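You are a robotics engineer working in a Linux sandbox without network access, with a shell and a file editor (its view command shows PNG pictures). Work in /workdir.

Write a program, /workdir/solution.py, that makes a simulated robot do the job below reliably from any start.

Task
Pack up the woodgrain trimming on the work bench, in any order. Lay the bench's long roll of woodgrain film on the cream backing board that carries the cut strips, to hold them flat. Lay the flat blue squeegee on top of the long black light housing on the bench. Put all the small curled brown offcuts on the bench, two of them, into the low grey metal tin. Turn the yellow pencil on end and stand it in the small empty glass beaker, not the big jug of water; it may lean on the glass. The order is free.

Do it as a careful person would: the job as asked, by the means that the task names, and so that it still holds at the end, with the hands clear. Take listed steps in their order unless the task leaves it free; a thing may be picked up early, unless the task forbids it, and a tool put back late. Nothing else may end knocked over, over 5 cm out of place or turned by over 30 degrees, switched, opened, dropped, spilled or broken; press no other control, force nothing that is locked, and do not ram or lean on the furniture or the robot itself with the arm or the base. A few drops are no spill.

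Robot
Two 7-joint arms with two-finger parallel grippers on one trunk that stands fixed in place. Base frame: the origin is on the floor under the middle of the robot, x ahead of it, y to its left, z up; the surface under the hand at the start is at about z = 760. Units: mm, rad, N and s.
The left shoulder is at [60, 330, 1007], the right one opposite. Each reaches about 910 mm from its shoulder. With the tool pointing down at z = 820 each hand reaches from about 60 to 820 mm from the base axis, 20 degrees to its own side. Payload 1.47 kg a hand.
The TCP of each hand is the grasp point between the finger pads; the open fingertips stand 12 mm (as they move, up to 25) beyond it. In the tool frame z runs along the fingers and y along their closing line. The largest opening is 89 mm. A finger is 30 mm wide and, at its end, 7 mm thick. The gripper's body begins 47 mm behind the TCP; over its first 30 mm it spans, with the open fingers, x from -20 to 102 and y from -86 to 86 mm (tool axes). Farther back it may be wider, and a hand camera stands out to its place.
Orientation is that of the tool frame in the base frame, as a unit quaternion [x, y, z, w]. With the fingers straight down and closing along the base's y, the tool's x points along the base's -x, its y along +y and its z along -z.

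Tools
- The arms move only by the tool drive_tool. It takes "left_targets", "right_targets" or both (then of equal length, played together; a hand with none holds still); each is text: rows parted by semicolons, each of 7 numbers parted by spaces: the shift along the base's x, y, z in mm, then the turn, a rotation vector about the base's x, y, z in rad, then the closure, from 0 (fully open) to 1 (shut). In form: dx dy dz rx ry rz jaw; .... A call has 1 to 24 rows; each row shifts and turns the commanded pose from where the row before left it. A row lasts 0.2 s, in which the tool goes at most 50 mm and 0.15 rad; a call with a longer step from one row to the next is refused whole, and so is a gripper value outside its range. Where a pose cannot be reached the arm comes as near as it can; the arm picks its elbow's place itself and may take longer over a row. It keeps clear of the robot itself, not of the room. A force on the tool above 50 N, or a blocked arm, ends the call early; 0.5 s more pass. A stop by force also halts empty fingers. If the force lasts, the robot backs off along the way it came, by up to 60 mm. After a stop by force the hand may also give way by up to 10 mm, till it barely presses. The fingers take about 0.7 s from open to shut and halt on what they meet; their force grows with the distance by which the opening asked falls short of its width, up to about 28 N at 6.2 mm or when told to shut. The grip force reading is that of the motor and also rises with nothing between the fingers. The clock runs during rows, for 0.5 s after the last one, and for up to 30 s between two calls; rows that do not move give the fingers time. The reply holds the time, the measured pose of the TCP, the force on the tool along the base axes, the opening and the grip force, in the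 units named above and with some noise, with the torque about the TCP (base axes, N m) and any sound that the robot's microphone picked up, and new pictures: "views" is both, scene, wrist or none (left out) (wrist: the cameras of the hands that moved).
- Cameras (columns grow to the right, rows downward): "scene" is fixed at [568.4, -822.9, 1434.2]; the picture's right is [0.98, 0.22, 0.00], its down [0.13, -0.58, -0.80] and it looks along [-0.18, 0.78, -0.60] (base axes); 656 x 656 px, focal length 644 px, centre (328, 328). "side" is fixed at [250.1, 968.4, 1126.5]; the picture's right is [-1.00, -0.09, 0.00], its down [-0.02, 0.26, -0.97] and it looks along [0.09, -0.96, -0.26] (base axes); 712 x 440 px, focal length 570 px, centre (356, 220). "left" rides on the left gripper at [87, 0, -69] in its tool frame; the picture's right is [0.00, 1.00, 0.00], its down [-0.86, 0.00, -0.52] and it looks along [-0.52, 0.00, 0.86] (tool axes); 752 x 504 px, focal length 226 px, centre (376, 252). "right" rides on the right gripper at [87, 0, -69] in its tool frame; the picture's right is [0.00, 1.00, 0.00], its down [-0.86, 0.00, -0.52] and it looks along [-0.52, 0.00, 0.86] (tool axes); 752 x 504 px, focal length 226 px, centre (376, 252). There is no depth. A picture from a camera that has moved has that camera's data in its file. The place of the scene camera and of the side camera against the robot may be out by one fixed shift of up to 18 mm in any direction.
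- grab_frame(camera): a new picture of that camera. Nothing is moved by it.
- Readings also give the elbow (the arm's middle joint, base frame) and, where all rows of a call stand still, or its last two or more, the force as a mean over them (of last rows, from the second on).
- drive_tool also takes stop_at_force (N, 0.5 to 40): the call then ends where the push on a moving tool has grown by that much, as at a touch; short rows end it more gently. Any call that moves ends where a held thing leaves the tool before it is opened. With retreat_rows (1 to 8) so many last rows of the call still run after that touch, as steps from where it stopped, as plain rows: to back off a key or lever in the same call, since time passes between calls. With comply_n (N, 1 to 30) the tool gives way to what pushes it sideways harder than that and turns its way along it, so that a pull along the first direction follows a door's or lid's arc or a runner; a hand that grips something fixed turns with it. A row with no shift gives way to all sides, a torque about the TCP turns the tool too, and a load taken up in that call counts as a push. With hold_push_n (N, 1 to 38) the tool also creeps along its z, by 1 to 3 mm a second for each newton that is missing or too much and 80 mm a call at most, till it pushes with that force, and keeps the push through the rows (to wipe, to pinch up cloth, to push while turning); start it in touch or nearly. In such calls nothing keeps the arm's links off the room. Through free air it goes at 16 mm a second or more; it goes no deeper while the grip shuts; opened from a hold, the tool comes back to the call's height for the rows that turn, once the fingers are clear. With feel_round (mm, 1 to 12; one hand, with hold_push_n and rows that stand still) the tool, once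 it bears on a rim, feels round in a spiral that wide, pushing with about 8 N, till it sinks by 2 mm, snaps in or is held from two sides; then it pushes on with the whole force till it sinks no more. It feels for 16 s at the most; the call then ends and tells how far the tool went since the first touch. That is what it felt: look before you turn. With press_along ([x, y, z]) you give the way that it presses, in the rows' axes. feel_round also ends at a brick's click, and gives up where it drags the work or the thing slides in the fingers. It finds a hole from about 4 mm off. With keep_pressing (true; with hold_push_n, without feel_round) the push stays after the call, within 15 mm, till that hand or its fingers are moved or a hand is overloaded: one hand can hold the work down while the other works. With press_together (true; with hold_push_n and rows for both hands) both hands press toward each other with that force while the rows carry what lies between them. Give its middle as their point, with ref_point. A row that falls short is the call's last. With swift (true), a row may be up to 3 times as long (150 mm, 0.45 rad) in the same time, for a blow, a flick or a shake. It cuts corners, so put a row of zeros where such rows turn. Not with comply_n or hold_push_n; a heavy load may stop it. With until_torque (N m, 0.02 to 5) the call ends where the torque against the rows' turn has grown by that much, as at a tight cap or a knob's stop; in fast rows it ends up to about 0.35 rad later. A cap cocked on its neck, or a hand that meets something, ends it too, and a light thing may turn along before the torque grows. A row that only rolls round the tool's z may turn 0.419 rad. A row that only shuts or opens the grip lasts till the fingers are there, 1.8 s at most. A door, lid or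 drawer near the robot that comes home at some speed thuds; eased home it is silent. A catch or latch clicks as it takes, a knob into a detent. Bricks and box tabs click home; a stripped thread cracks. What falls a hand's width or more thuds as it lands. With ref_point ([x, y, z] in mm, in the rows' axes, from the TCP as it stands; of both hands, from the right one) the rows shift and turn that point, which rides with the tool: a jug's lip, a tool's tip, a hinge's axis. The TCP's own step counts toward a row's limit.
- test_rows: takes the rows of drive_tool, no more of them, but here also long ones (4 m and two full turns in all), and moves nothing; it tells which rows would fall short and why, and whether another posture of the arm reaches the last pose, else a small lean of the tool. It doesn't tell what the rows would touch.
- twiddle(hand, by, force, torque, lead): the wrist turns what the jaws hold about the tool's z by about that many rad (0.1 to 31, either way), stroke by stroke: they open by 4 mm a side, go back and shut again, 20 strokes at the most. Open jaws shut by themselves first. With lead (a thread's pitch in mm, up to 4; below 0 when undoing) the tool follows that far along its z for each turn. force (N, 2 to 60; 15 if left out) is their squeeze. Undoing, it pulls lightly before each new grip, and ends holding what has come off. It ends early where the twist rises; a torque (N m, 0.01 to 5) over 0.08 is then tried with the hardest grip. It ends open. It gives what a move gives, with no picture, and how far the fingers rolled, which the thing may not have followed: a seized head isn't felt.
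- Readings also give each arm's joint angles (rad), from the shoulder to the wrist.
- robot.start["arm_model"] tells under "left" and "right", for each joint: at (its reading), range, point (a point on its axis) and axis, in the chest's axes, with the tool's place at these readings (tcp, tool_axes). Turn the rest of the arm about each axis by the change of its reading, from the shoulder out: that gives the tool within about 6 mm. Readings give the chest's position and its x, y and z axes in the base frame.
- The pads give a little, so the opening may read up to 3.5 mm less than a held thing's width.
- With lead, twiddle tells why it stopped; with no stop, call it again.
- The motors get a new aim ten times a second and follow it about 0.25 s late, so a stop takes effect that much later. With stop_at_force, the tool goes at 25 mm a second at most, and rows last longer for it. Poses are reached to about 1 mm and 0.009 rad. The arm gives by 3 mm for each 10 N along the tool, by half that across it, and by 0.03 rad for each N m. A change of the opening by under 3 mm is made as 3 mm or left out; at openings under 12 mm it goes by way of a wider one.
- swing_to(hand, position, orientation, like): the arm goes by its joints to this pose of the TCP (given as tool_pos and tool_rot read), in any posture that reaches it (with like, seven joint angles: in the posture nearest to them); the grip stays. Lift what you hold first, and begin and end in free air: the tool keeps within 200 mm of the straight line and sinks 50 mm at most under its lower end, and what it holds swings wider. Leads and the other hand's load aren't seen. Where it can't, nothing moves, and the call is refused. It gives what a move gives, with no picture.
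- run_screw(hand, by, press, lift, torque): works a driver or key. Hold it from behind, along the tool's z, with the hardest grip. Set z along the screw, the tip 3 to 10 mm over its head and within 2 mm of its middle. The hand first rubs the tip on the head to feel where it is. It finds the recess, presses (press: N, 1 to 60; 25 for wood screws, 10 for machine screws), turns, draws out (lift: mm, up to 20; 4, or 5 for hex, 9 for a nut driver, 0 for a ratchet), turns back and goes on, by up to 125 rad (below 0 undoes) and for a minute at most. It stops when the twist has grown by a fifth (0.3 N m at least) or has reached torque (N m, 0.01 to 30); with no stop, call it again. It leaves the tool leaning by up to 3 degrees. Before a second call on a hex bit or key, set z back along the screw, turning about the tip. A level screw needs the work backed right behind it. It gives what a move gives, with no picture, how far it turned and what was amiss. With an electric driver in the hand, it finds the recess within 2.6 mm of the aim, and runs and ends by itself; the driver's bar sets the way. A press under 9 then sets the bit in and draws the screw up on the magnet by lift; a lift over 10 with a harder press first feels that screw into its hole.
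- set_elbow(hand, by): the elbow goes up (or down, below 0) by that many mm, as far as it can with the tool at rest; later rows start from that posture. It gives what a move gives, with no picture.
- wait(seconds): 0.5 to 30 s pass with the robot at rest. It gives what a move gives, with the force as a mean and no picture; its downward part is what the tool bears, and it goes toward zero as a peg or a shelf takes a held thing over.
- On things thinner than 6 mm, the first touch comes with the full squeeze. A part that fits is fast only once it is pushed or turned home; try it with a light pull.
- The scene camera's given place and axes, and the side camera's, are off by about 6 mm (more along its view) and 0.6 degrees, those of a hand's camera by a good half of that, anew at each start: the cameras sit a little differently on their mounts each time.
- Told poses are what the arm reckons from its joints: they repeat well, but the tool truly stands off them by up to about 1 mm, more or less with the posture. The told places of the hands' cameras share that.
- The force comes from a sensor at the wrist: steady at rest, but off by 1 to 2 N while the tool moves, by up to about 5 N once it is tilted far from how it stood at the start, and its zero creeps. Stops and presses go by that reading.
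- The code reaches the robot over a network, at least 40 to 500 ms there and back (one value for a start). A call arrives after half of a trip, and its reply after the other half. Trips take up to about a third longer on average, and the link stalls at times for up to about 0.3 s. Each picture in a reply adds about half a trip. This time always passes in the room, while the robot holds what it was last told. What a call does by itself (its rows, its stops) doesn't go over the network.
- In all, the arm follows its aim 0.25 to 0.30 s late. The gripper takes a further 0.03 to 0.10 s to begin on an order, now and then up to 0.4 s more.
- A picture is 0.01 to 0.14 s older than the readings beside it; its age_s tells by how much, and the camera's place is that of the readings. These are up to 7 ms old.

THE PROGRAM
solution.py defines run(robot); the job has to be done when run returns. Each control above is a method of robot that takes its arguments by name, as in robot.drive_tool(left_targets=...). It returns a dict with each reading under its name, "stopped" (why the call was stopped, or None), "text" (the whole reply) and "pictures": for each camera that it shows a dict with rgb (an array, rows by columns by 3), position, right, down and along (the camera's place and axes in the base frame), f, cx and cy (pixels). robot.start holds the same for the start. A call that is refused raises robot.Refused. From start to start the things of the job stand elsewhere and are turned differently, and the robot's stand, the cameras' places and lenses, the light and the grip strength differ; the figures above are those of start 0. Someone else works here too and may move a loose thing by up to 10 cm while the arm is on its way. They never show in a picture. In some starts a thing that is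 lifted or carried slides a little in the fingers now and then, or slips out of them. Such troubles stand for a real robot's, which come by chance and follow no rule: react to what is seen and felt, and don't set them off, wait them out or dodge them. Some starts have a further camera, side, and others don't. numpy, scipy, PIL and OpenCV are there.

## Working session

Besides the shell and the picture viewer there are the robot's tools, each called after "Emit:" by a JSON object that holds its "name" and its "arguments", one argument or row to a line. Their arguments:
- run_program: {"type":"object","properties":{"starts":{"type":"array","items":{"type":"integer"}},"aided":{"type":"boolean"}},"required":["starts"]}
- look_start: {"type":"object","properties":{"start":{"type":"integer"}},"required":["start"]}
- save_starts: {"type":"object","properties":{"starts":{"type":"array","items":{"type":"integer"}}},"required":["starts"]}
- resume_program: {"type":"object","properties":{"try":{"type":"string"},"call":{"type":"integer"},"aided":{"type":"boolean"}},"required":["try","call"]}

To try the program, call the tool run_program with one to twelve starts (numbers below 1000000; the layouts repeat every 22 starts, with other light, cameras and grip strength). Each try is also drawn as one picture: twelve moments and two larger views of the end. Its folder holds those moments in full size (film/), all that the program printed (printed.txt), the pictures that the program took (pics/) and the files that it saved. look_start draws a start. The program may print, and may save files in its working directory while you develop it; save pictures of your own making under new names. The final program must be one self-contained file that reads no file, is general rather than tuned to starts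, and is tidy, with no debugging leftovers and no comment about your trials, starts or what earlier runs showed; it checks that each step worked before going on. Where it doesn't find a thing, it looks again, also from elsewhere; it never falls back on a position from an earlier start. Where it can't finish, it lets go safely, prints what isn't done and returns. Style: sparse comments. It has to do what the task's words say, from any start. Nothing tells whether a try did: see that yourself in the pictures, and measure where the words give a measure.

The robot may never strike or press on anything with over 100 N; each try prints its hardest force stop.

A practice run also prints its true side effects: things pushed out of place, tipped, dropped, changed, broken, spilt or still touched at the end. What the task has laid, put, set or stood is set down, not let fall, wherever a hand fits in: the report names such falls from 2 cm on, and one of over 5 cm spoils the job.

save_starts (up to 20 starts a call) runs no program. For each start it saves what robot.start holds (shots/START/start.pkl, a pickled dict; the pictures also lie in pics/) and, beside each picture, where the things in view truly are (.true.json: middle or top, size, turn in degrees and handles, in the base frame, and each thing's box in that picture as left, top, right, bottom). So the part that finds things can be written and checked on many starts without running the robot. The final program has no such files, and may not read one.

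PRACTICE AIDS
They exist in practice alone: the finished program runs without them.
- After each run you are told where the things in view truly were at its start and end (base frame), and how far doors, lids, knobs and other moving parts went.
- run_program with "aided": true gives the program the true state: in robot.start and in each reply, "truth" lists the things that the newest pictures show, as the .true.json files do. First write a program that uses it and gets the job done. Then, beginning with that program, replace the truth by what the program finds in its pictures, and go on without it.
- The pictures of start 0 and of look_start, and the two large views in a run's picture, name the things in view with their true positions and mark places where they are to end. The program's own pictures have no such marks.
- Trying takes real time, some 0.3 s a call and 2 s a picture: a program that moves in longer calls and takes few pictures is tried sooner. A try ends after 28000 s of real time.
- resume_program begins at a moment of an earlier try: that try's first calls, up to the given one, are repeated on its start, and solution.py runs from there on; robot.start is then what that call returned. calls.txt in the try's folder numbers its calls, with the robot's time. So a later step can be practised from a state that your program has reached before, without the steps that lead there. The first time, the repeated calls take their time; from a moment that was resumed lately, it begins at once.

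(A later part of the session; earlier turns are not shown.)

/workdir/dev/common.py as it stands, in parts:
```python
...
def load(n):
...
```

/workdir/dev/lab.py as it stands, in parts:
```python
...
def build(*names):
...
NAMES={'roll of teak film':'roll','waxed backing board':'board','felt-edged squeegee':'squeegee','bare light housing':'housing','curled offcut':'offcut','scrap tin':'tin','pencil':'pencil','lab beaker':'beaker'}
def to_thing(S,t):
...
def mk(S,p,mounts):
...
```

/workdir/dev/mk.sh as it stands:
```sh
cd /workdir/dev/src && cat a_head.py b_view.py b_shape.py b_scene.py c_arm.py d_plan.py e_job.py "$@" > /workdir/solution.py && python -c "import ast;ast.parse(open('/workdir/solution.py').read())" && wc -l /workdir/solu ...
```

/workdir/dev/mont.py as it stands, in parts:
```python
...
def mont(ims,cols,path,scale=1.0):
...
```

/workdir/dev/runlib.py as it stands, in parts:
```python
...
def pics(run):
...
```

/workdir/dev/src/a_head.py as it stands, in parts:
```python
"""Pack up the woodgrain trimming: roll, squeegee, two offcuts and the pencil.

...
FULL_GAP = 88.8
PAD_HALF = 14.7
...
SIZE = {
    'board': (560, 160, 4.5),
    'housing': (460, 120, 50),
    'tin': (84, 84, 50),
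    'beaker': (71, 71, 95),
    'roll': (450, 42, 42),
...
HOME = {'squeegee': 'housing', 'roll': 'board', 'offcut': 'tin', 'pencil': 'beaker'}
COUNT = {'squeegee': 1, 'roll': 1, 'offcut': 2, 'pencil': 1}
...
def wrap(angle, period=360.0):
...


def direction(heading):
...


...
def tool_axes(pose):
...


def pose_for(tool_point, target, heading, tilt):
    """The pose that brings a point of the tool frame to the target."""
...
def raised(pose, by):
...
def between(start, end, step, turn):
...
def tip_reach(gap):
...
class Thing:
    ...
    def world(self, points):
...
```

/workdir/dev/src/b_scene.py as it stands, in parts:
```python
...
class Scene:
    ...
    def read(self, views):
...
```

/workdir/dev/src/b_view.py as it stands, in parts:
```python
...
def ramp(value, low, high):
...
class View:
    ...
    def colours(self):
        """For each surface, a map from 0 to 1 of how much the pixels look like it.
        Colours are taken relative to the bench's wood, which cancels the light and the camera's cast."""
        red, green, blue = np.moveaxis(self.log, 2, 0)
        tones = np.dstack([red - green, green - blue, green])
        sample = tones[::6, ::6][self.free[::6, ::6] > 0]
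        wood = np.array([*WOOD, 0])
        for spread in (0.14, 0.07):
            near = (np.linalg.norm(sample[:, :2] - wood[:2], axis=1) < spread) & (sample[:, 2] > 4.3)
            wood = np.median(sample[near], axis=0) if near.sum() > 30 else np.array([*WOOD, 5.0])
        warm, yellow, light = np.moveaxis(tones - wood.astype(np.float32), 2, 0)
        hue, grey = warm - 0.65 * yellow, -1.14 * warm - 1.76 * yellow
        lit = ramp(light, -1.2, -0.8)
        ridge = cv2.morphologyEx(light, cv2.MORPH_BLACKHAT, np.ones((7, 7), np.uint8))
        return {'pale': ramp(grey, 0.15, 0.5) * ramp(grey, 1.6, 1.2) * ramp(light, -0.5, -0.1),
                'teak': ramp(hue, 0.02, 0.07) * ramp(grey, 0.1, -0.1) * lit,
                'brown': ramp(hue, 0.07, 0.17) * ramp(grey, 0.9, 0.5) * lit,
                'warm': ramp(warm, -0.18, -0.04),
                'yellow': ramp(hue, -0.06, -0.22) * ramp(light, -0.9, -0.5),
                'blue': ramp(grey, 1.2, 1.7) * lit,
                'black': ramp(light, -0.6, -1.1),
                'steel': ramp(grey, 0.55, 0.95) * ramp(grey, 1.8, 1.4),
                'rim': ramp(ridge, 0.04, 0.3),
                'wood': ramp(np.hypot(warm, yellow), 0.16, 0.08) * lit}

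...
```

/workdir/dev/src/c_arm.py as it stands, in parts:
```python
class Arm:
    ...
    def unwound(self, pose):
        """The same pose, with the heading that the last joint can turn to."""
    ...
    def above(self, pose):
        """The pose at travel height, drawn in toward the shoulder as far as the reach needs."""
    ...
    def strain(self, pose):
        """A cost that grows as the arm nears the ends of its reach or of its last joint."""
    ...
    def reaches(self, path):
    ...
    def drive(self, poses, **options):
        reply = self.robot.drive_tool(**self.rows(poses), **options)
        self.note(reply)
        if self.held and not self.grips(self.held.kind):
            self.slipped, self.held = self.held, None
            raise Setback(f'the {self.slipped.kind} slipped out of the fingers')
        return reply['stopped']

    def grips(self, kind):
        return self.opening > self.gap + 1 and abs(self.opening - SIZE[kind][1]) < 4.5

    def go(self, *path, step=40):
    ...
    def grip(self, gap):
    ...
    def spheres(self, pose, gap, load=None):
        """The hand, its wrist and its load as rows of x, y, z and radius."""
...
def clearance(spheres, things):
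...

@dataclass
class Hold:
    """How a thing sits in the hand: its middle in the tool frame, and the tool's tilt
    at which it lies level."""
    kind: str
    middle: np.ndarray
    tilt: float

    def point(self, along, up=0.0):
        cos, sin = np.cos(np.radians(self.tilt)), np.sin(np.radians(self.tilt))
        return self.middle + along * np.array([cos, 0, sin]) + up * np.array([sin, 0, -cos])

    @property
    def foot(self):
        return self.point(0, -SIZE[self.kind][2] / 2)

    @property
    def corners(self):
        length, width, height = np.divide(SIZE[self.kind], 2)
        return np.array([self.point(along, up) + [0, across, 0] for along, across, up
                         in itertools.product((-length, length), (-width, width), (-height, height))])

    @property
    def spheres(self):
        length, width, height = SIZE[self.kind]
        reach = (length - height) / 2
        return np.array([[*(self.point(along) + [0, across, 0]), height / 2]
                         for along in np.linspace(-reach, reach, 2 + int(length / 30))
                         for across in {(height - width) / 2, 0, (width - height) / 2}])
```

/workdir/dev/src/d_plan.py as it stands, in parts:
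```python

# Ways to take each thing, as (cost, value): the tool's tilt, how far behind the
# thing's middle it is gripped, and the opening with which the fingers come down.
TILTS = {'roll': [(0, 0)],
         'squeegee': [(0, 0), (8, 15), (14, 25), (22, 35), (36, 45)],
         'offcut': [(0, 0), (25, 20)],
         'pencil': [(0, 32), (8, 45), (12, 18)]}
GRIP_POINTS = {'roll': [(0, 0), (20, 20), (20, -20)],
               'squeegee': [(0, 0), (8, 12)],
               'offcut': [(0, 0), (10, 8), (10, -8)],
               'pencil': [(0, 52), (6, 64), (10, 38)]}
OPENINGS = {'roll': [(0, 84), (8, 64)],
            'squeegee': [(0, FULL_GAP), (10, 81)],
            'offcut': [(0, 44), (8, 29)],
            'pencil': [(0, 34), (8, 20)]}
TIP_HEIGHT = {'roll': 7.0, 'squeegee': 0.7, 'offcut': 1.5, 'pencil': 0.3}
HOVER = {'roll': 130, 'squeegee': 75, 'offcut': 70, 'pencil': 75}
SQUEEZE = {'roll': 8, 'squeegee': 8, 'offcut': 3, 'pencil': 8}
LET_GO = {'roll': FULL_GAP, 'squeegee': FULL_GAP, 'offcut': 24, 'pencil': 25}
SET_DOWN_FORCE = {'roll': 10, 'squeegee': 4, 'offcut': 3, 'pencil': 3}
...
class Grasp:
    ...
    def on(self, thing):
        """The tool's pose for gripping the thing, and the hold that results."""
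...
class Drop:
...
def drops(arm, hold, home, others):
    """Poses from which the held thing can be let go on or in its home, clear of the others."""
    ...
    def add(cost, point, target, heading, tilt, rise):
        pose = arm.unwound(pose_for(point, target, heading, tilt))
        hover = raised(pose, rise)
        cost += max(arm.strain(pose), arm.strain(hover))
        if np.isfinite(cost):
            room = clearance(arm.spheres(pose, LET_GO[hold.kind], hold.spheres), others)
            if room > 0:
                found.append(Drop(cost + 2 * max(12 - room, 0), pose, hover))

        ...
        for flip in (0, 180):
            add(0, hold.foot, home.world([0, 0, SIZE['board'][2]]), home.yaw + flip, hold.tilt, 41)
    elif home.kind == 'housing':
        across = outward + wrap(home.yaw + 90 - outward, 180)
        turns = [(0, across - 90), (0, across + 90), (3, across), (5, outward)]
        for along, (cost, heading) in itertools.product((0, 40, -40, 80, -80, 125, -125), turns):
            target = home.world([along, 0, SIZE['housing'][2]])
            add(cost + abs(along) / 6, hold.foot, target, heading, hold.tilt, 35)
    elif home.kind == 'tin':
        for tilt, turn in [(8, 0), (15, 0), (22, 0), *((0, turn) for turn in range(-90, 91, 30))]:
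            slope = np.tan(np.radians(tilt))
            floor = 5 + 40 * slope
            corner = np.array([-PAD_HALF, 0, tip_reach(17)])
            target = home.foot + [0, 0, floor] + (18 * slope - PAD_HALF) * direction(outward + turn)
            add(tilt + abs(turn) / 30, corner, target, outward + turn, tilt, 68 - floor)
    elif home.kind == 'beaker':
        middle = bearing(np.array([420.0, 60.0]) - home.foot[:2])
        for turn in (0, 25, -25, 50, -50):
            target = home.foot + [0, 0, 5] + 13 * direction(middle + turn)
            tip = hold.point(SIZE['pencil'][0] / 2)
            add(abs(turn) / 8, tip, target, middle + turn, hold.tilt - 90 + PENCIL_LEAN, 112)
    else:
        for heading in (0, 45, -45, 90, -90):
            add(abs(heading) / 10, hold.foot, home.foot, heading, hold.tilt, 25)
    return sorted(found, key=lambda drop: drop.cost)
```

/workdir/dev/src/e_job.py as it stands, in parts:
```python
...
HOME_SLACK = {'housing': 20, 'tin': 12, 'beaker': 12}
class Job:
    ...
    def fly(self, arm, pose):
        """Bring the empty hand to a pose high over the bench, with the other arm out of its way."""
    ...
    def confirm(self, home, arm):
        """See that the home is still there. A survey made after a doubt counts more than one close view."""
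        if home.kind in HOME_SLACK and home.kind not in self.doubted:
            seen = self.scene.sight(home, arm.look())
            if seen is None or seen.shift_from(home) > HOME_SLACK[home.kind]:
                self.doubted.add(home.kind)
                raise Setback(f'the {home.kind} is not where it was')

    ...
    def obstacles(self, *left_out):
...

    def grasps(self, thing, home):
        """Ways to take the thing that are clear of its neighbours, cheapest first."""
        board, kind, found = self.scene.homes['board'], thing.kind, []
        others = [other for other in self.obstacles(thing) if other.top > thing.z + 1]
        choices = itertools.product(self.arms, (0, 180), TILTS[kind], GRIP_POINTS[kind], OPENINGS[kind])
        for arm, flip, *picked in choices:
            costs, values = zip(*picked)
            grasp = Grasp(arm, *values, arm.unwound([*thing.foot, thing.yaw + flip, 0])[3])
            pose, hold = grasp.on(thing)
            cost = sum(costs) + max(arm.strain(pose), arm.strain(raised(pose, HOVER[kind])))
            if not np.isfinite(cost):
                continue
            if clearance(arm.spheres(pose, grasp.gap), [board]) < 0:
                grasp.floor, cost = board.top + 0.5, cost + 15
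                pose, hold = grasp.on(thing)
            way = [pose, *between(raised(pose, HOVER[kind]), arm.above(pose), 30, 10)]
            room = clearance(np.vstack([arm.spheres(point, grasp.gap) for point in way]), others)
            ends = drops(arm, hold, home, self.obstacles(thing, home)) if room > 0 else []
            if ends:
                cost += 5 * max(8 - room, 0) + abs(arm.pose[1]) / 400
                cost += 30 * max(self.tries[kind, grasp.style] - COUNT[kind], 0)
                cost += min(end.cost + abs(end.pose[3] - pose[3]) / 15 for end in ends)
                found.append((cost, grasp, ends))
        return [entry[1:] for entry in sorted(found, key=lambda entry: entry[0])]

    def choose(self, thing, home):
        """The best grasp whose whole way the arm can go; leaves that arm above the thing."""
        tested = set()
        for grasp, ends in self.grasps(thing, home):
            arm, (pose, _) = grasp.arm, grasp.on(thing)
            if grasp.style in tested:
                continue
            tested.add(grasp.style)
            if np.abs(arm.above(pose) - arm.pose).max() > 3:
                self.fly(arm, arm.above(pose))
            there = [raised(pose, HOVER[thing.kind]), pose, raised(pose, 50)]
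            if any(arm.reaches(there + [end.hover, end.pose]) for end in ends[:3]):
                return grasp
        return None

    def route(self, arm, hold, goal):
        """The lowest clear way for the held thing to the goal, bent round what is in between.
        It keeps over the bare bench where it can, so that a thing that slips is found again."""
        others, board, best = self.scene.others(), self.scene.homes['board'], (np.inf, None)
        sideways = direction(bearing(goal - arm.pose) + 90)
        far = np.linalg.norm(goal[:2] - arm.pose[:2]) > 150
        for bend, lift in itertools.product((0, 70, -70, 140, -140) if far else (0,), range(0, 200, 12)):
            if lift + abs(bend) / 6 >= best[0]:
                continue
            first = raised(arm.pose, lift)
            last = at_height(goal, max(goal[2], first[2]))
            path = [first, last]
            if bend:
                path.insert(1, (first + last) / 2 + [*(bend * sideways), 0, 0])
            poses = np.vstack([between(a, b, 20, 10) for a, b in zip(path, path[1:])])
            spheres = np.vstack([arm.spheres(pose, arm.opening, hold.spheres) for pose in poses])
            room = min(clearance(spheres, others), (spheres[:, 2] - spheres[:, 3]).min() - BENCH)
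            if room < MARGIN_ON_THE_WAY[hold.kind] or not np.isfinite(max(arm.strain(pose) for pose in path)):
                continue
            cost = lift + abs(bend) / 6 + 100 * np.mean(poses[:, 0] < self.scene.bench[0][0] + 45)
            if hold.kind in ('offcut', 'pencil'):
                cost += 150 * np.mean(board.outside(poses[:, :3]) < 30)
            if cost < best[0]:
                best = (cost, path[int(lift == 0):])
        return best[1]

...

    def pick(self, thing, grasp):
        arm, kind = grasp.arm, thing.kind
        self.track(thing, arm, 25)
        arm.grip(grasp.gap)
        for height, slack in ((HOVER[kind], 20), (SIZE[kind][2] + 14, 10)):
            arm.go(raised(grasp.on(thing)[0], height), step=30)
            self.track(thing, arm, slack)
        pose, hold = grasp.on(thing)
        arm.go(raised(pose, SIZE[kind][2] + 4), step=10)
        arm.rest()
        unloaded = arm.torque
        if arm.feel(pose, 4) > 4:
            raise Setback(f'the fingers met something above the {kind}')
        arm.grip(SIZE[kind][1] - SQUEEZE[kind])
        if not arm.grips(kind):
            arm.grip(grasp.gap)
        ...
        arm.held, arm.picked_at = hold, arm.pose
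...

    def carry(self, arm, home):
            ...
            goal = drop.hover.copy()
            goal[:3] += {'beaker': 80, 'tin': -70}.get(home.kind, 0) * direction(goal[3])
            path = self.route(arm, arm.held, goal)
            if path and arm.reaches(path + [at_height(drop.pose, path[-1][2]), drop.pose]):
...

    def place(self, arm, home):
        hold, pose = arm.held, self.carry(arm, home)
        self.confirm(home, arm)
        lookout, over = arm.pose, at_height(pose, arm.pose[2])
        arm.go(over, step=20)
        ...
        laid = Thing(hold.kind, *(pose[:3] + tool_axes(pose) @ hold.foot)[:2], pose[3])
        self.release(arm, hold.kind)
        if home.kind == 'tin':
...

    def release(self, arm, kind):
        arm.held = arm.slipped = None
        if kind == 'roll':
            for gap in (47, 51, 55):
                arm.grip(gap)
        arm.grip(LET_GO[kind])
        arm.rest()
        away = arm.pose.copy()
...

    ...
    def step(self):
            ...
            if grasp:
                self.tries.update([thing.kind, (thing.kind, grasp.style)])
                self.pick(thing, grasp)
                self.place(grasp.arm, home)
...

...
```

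View /workdir/runs/011_start22/film.png

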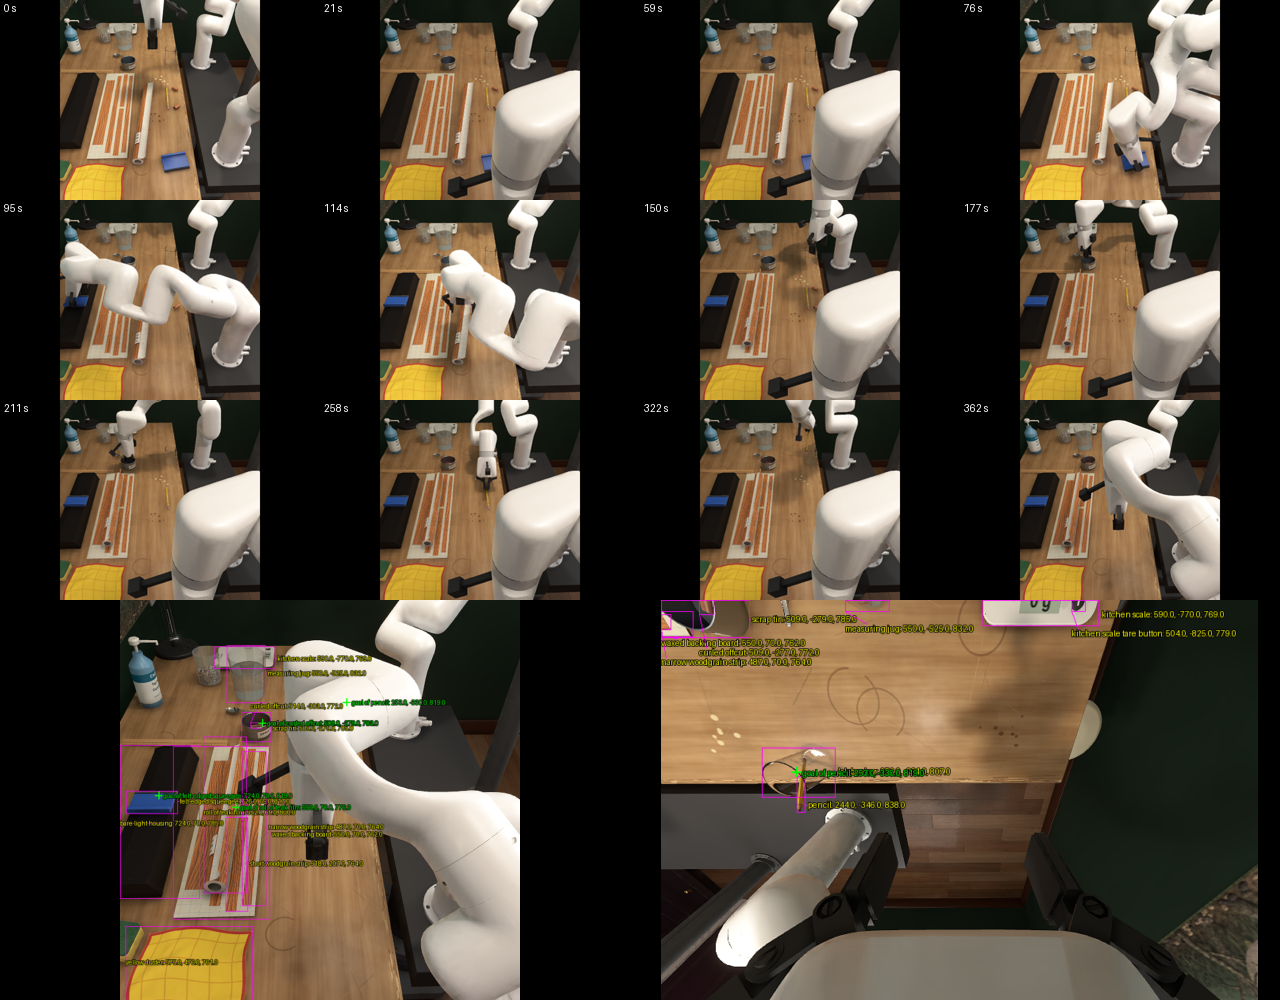

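```bash
cd /workdir/dev && cat > plan_lab.py <<'E'
from lab import *
from common import load
S=build('a_head.py','b_view.py','b_shape.py','b_scene.py','c_arm.py','d_plan.py','e_job.py')
class R:
    Refused=RuntimeError
def job_for(n):
    s,T=load(n); r=R(); r.start=s; job=S.Job(r)
    things=[to_thing(S,t) for t in T if t['name'] in NAMES]
    job.scene.homes={t.kind:t for t in things if t.kind in S.HOME.values()}
    job.scene.loose=[t for t in things if t.kind in S.HOME]
    b=job.scene.homes['board']; job.scene.bench=(np.array([b.x-350,-640]),np.array([b.x+385,590]))
    return job
def put_away(job,t):
    sc=job.scene; sc.loose.remove(t); h=sc.homes[S.HOME[t.kind]]
    if t.kind in('roll','squeegee'): sc.placed.append(S.Thing(t.kind,h.x,h.y,h.yaw,h.top))
    if t.kind=='pencil': sc.placed.append(S.Thing('stood',h.x,h.y))
if __name__=='__main__':
  for n in range(22):
    job=job_for(n); sc=job.scene; line=f'{n}:'
    for kind in S.HOME:
        for t in [t for t in sc.loose if t.kind==kind]:
            t0=time.time(); G=job.grasps(t,sc.homes[S.HOME[kind]])
            if not G: line+=f' |{kind} NOPLAN'; continue
            g=G[0][0]; pose,_=g.on(t)
            room=S.clearance(g.arm.spheres(pose,g.gap),job.obstacles(t))
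            line+=f' |{kind[:2]} {g.arm.name[0]} t{g.tilt} b{g.behind} g{g.gap:.0f} r{room:.0f} n{len(G)}'
            put_away(job,t)
    print(line)
E
python plan_lab.py; grep -E "offcut" ../runs/010_start15/trace.txt | sed -E 's/ q\[[^]]*\]//; s/ F\[[^]]*\] T\[[^]]*\]//' | cut -c1-200 | head -12
```

```text
0: |sq r t35 b0 g89 r85 n24 |ro r t0 b0 g84 r88 n24 |of r t0 b0 g44 r9 n48 |of r t0 b0 g44 r12 n48 |pe r t32 b52 g34 r83 n72
1: |sq r t35 b0 g89 r25 n34 |ro r t0 b0 g64 r14 n24 |of l t0 b0 g44 r26 n24 |of l t0 b0 g44 r95 n24 |pe l t32 b52 g34 r86 n66
2: |sq l t35 b0 g89 r65 n20 |ro r t0 b0 g84 r76 n24 |of l t0 b0 g44 r93 n24 |of r t0 b0 g44 r143 n38 |pe l t32 b52 g34 r19 n60
3: |sq r t35 b0 g89 r42 n38 |ro l t0 b0 g84 r146 n16 |of r t0 b0 g44 r37 n48 |of r t0 b0 g44 r122 n48 |pe r t32 b52 g34 r15 n66
4: |sq l t35 b12 g89 r8 n14 |ro l t0 b0 g84 r60 n24 |of r t0 b0 g44 r66 n48 |of r t0 b0 g44 r94 n48 |pe r t32 b52 g34 r57 n62
5: |sq r t35 b0 g89 r80 n34 |ro r t0 b0 g84 r23 n24 |of l t0 b0 g44 r213 n20 |of l t0 b0 g44 r35 n48 |pe r t32 b52 g34 r118 n66
6: |sq r t35 b0 g89 r27 n20 |ro l t0 b0 g84 r48 n24 |of l t0 b0 g44 r76 n24 |of r t0 b0 g44 r8 n48 |pe r t32 b52 g34 r102 n58
7: |sq r t35 b0 g89 r58 n22 |ro r t0 b0 g84 r29 n24 |of l t0 b0 g44 r116 n24 |of r t0 b0 g44 r80 n42 |pe r t32 b52 g34 r41 n70
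8: |sq l t35 b0 g89 r49 n24 |ro l t0 b0 g84 r34 n24 |of r t0 b0 g44 r27 n48 |of r t0 b0 g44 r91 n48 |pe r t32 b38 g34 r9 n52
9: |sq l t45 b12 g89 r7 n6 |ro r t0 b0 g84 r46 n24 |of l t0 b0 g44 r106 n24 |of l t0 b0 g44 r96 n48 |pe l t32 b52 g34 r94 n62
10: |sq r t35 b0 g89 r74 n32 |ro r t0 b0 g84 r46 n24 |of r t0 b0 g44 r54 n48 |of r t0 b0 g44 r119 n42 |pe r t32 b52 g34 r21 n56
11: |sq l t0 b0 g89 r156 n32 |ro r t0 b0 g84 r61 n24 |of r t0 b0 g44 r44 n42 |of r t0 b0 g44 r34 n44 |pe r t32 b52 g34 r74 n70
12: |sq r t45 b0 g89 r29 n10 |ro l t0 b0 g84 r65 n24 |of r t0 b0 g44 r102 n24 |of l t0 b0 g44 r33 n48 |pe r t32 b52 g34 r71 n58
13: |sq l t0 b0 g89 r77 n40 |ro r t0 b0 g84 r59 n24 |of l t0 b0 g44 r31 n48 |of l t0 b0 g44 r69 n24 |pe r t32 b52 g34 r95 n66
14: |sq l t15 b0 g89 r79 n32 |ro r t0 b0 g84 r26 n24 |of l t0 b0 g44 r82 n42 |of r t0 b0 g44 r54 n42 |pe r t32 b52 g34 r115 n64
15: |sq l t35 b0 g89 r46 n20 |ro r t0 b0 g84 r39 n24 |of l t0 b0 g44 r213 n24 |offcut NOPLAN |pe r t32 b52 g34 r62 n58
16: |sq r t25 b0 g89 r22 n28 |ro r t0 b0 g84 r13 n24 |of l t0 b0 g44 r93 n24 |of r t0 b0 g44 r31 n32 |pe r t32 b52 g34 r55 n60
17: |sq l t35 b0 g89 r79 n24 |ro r t0 b0 g84 r39 n24 |of l t0 b0 g44 r144 n30 |of r t0 b0 g44 r113 n48 |pe r t32 b52 g34 r19 n66
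18: |sq l t35 b0 g89 r20 n22 |ro r t0 b0 g84 r7 n24 |of l t0 b0 g44 r55 n46 |of l t0 b0 g44 r20 n48 |pe r t32 b52 g34 r42 n70
19: |sq r t25 b0 g89 r40 n56 |ro l t0 b0 g84 r67 n24 |of r t0 b0 g44 r19 n48 |of r t0 b0 g44 r131 n48 |pe l t32 b52 g34 r174 n72
20: |sq l t15 b0 g89 r50 n36 |ro r t0 b0 g84 r92 n24 |of l t0 b0 g44 r123 n24 |of r t0 b0 g44 r7 n46 |pe r t32 b52 g34 r171 n66
21: |sq l t15 b0 g89 r102 n28 |ro l t0 b0 g84 r26 n24 |of r t0 b0 g44 r69 n42 |of r t0 b0 g44 r56 n48 |pe r t18 b52 g34 r157 n68
75 118.1 drive_tool left [322.7, 475.5, 814.1] h-5 t0 o16.4 | offcut [323.0, 476.0, 797.0] y-95.0 t0 rel[0, -1, 17]
77 121.0 drive_tool left [413.4, 276.6, 826.2] h-22 t2 o14.4 STOP stopped in row 10 (left hand): the held thing left the tool; the commanded pose is now the measured one | offcut [407.0, 280.0, 843.0]
# the offcut slipped out of the fingers
78 122.2 drive_tool left [413.5, 276.3, 826.2] h-22 t2 o24.4 | offcut [387.0, 268.0, 768.0] y128.0 t113 rel[-24, 17, 57]
105 168.5 drive_tool right [387.7, 268.6, 815.6] h38 t0 o17.2 | offcut [388.0, 267.0, 798.0] y128.0 t126 rel[-1, 1, 18]
107 171.9 drive_tool right [449.4, 8.9, 834.1] h20 t0 o17.2 | offcut [449.0, 7.0, 817.0] y109.0 t126 rel[-1, 2, 17]
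108 175.2 drive_tool right [370.6, -246.4, 852.1] h2 t-0 o17.2 | offcut [369.0, -247.0, 835.0] y92.0 t126 rel[-2, 1, 17]
110 177.4 drive_tool right [369.0, -320.3, 852.8] h2 t0 o17.2 | offcut [368.0, -321.0, 838.0] y88.0 t126 rel[-1, 1, 15]
111 182.4 drive_tool right [369.5, -320.6, 789.7] h2 t-0 o17.2 | offcut [368.0, -322.0, 775.0] y88.0 t126 rel[-1, 1, 15]
# short offcut -0.6
113 184.5 drive_tool right [369.3, -320.6, 789.6] h2 t-0 o24.0 | offcut [369.0, -321.0, 772.0] y91.0 t113 rel[0, 0, 18]
128 205.5 drive_tool right [408.4, -3.7, 790.7] h-103 t20 o16.4 | beaker [356.0, -90.0, 794.0] y-75.0 t89 | offcut [407.0, -12.0, 769.0] y167.0 t2 rel[0, -1, 23]
```

```bash
cd /workdir/dev && grep -B2 "sight beaker" ../runs/011_start22/trace.txt | cut -c1-150; grep -B1 "sight tin" ../runs/011_start22/trace.txt | grep pic; cat > t12.py <<'E'
from lab import *
S=build('a_head.py','b_view.py','b_shape.py','b_scene.py')
ims=[]
P=pics(sys.argv[1])
for a in sys.argv[2:]:
    surf,i=a.split('#'); v=mk(S,P[int(i)],{'left':np.zeros(6),'right':np.zeros(6)})
    ims+=[v.picture['rgb'],np.uint8(255*v.shows[surf]*(0.4+0.6*v.free))]
mont(ims,2,'m0.jpg',0.8)
E
```

```text
151 242.9 drive_tool right [284.3, -259.1, 1020.3] h66 t-42 o7.0 F[-1.0, -1.3, -0.4] T[0.13, -0.11, 0.04] q[-1.5, 0.5, 2.3, 2.2, -0.5, 2.0, -0.1]
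152 242.9 grab_frame right pic32
# DBG sight beaker (175,-254,0 q17) shift 108.9
98 166.1 grab_frame right pic22
106 179.4 grab_frame right pic23
125 204.3 grab_frame right pic27
133 217.2 grab_frame right pic28
```

```bash
cd /workdir/dev && python t12.py 11_22 rim#32 warm#23 warm#28
```

```text
(no output)
```

View /workdir/dev/m0.jpg

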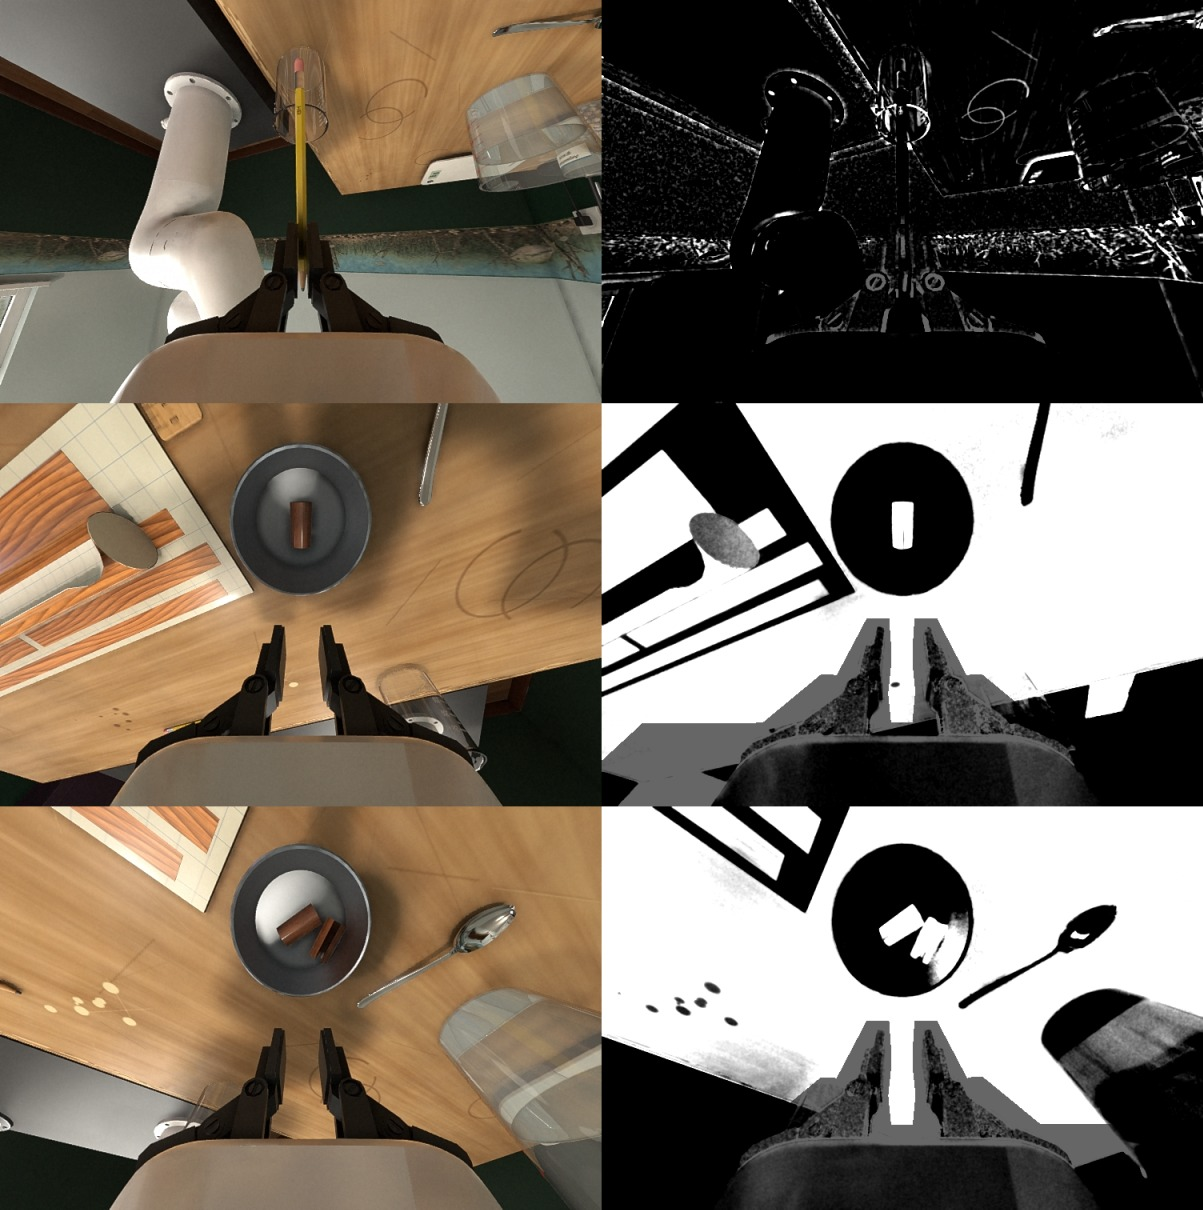

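```bash
cd /workdir/dev && cat > ed.py <<'E'
def edit(name,*pairs):
    name='/workdir/dev/src/'+name
    s=open(name).read()
    for a,b in pairs:
        assert s.count(a)>=1,(name,a)
        s=s.replace(a,b)
    open(name,'w').write(s)
E
python - <<'E'
from ed import edit
edit('b_view.py',("'warm': ramp(warm, -0.18, -0.04),","'warm': ramp(warm, -0.04, 0.08),"))
edit('c_arm.py',
("not self.grips(self.held.kind):","not self.grips(self.held):"),
("""    def grips(self, kind):
        return self.opening > self.gap + 1 and abs(self.opening - SIZE[kind][1]) < 4.5""",
"""    def grips(self, hold):
        return self.opening > self.gap + 1 and abs(self.opening - hold.width) < 4.5"""),
('''    """How a thing sits in the hand: its middle in the tool frame, and the tool's tilt
    at which it lies level."""
    kind: str
    middle: np.ndarray
    tilt: float
''','''    """How a thing sits in the hand: its size along and between the fingers, its middle in the
    tool frame, and the tool's tilt at which it lies level."""
    kind: str
    length: float
    width: float
    height: float
    middle: np.ndarray
    tilt: float
'''),
("self.point(0, -SIZE[self.kind][2] / 2)","self.point(0, -self.height / 2)"),
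("""        length, width, height = np.divide(SIZE[self.kind], 2)
        return np.array([self.point(along, up) + [0, across, 0] for along, across, up
                         in itertools.product((-length, length), (-width, width), (-height, height))])
""","""        return np.array([self.point(along * self.length, up * self.height) + [0, across * self.width, 0]
                         for along, across, up in itertools.product((-0.5, 0.5), repeat=3)])
"""),
("""        length, width, height = SIZE[self.kind]
        reach = (length - height) / 2
        return np.array([[*(self.point(along) + [0, across, 0]), height / 2]
                         for along in np.linspace(-reach, reach, 2 + int(length / 30))
                         for across in {(height - width) / 2, 0, (width - height) / 2}])""",
"""        ahead, aside = (self.length - self.height) / 2, (self.width - self.height) / 2
        return np.array([[*(self.point(along) + [0, across, 0]), self.height / 2]
                         for along in np.linspace(-ahead, ahead, 2 + int(self.length / 30))
                         for across in {-aside, 0, aside}])"""),
)
edit('d_plan.py',
("""# Ways to take each thing, as (cost, value): the tool's tilt, how far behind the
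# thing's middle it is gripped, and the opening with which the fingers come down.
""","""# Ways to take each thing, as (cost, value): the tool's turn from the thing's long axis, its tilt,
# how far behind the middle it grips, and how much wider than the thing the fingers come down.
TURNS = {kind: [(0, 0), (0, 180)] for kind in HOME}
TURNS['offcut'] += [(40, 90), (40, 270)]
"""),
("""OPENINGS = {'roll': [(0, 84), (8, 64)],
            'squeegee': [(0, FULL_GAP), (10, 81)],
            'offcut': [(0, 44), (8, 29)],
            'pencil': [(0, 34), (8, 20)]}""",
"""PLAYS = {'roll': [(0, 42), (8, 22)],
         'squeegee': [(0, 18.8), (25, 13)],
         'offcut': [(0, 27), (8, 12)],
         'pencil': [(0, 26), (8, 12)]}"""),
("LET_GO = {'roll': FULL_GAP, 'squeegee': FULL_GAP, 'offcut': 24, 'pencil': 25}","LET_GO = {'roll': 46, 'squeegee': 18.8, 'offcut': 7, 'pencil': 18}"),
("arm.spheres(pose, LET_GO[hold.kind], hold.spheres)","arm.spheres(pose, hold.width + LET_GO[hold.kind], hold.spheres)"),
("tip_reach(17)","tip_reach(hold.width)"),
("hold.point(SIZE['pencil'][0] / 2)","hold.point(hold.length / 2)"),
)
s=open('src/d_plan.py').read()
a=s.index('@dataclass\nclass Grasp'); b=s.index('@dataclass\nclass Drop')
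s=s[:a]+'''@dataclass
class Grasp:
    arm: Arm
    thing: Thing
    turn: float
    tilt: float
    behind: float
    play: float
    floor: float = 0.0

    def __post_init__(self):
        self.heading = self.arm.unwound([*self.thing.foot, self.thing.yaw + self.turn, 0])[3]
        length, width, height = SIZE[self.thing.kind]
        self.size = (width, length, height) if self.turn % 180 else (length, width, height)
        self.gap = self.size[1] + self.play
        self.style = self.thing.kind, self.arm.name, self.tilt, round(self.heading / 90)

    @property
    def pose(self):
        """The tool's pose for gripping the thing where it was last seen."""
        thing = self.thing
        heading = self.heading + wrap(thing.yaw + self.turn - self.heading, 180)
        corner = np.array([-PAD_HALF, 0, tip_reach(self.size[1])])
        patch = min(PAD_HALF, 2 / max(np.tan(np.radians(self.tilt)), 1e-6))
        target = thing.foot - (self.behind + patch) * direction(heading)
        target[2] = max(target[2] + TIP_HEIGHT[thing.kind], self.floor)
        return pose_for(corner, target, heading, self.tilt)

    @property
    def hold(self):
        pose, middle = self.pose, self.thing.world([0, 0, self.size[2] / 2])
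        return Hold(self.thing.kind, *self.size, (middle - pose[:3]) @ tool_axes(pose), self.tilt)


'''+s[b:]
open('src/d_plan.py','w').write(s)
s=open('src/e_job.py').read()
a=s.index('    def grasps(self'); b=s.index('    def route(self')
s=s[:a]+'''    def grasps(self, thing, home):
        """Ways to take the thing that are clear of its neighbours, cheapest first."""
        board, kind, found = self.scene.homes['board'], thing.kind, []
        others = [other for other in self.obstacles(thing) if other.top > thing.z + 1]
        for arm, *picked in itertools.product(self.arms, TURNS[kind], TILTS[kind], GRIP_POINTS[kind], PLAYS[kind]):
            costs, values = zip(*picked)
            grasp, cost = Grasp(arm, thing, *values), sum(costs)
            if clearance(arm.spheres(grasp.pose, grasp.gap), [board]) < 0:
                grasp.floor, cost = board.top + 0.5, cost + 15
            pose = grasp.pose
            hover = raised(pose, HOVER[kind])
            cost += max(arm.strain(pose), arm.strain(hover))
            if not np.isfinite(cost):
                continue
            way = [pose, *between(hover, arm.above(pose), 30, 10)]
            room = clearance(np.vstack([arm.spheres(point, grasp.gap) for point in way]), others)
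            ends = drops(arm, grasp.hold, home, self.obstacles(thing, home)) if room > 0 else []
            if ends:
                cost += 7 * max(8 - room, 0) + abs(arm.pose[1]) / 400
                cost += 30 * max(self.tries[grasp.style] - COUNT[kind], 0)
                cost += min(end.cost + abs(end.pose[3] - pose[3]) / 15 for end in ends)
                found.append((cost, grasp, ends))
        return [entry[1:] for entry in sorted(found, key=lambda entry: entry[0])]

    def choose(self, thing, home):
        """The best grasp whose whole way the arm can go; leaves that arm above the thing."""
        tested = set()
        for grasp, ends in self.grasps(thing, home):
            arm, pose = grasp.arm, grasp.pose
            if grasp.style in tested:
                continue
            tested.add(grasp.style)
            if np.abs(arm.above(pose) - arm.pose).max() > 3:
                self.fly(arm, arm.above(pose))
            there = [raised(pose, HOVER[thing.kind]), pose, raised(pose, 50)]
            if any(arm.reaches(there + [end.hover, end.pose]) for end in ends[:3]):
                return grasp
        return None

'''+s[b:]
open('src/e_job.py','w').write(s)
edit('e_job.py',
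("""    def pick(self, thing, grasp):
        arm, kind = grasp.arm, thing.kind
""","""    def pick(self, grasp):
        arm, thing, kind = grasp.arm, grasp.thing, grasp.thing.kind
"""),
("raised(grasp.on(thing)[0], height)","raised(grasp.pose, height)"),
("        pose, hold = grasp.on(thing)\n        arm.go(raised(pose, SIZE[kind][2] + 4)","        pose, hold = grasp.pose, grasp.hold\n        arm.go(raised(pose, hold.height + 4)"),
("arm.grip(SIZE[kind][1] - SQUEEZE[kind])\n        if not arm.grips(kind):","arm.grip(hold.width - SQUEEZE[kind])\n        if not arm.grips(hold):"),
("""        \"\"\"Bring the held thing to where the hand's camera sees its home.\"\"\"""","""        \"\"\"Bring the held thing over its home, or the camera over the tin; returns where to let go.\"\"\""""),
("""            goal[:3] += {'beaker': 80, 'tin': -70}.get(home.kind, 0) * direction(goal[3])
""","""            if home.kind == 'tin':
                goal[:3] -= 70 * direction(goal[3])
"""),
("""        self.confirm(home, arm)
        lookout""","""        if home.kind in ('housing', 'tin'):
            self.confirm(home, arm)
        lookout"""),
("if home.kind in HOME_SLACK and home.kind not in self.doubted:","if home.kind not in self.doubted:"),
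("self.release(arm, hold.kind)","self.release(arm, hold)"),
("""    def release(self, arm, kind):
        arm.held = arm.slipped = None
        if kind == 'roll':
            for gap in (47, 51, 55):
                arm.grip(gap)
        arm.grip(LET_GO[kind])
""","""    def release(self, arm, hold):
        kind, arm.held, arm.slipped = hold.kind, None, None
        for play in (5, 9, 13) if kind == 'roll' else ():
            arm.grip(hold.width + play)
        arm.grip(hold.width + LET_GO[kind])
"""),
("self.tries.update([thing.kind, (thing.kind, grasp.style)])\n                self.pick(thing, grasp)","self.tries.update([thing.kind, grasp.style])\n                self.pick(grasp)"),
)
E
sed -i 's/pose,_=g.on(t)/pose=g.pose/; s/t{g.tilt} b/u{g.turn} t{g.tilt} b/' plan_lab.py && python plan_lab.py | grep -E "NOPLAN|u90|u270"; sh mk.sh hooks.py
```

```text
15: |sq l u180 t35 b0 g89 r46 n20 |ro r u180 t0 b0 g84 r39 n24 |of l u0 t0 b0 g44 r213 n48 |of r u90 t0 b-8 g59 r3 n14 |pe r u0 t32 b52 g34 r62 n58
1283 /workdir/solution.py
```

```bash
cd /workdir/dev && python - <<'E'
from ed import edit
edit('d_plan.py',
("'offcut': [(0, 0), (25, 20)],","'offcut': [(0, 0), (25, 20), (25, -15)],"),
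("""        corner = np.array([-PAD_HALF, 0, tip_reach(self.size[1])])
        patch = min(PAD_HALF, 2 / max(np.tan(np.radians(self.tilt)), 1e-6))
""","""        corner = np.array([-np.sign(self.tilt) * PAD_HALF, 0, tip_reach(self.size[1])])
        patch = 2 / np.tan(np.radians(self.tilt)) if self.tilt else 0
"""))
E
python plan_lab.py | grep -E "NOPLAN|u90|u270|t-15"; sh mk.sh hooks.py
```

```text
15: |sq l u180 t35 b0 g89 r46 n20 |ro r u180 t0 b0 g84 r39 n24 |of l u0 t0 b0 g44 r213 n72 |of r u90 t-15 b0 g59 r9 n24 |pe r u0 t32 b52 g34 r62 n58
1283 /workdir/solution.py
```

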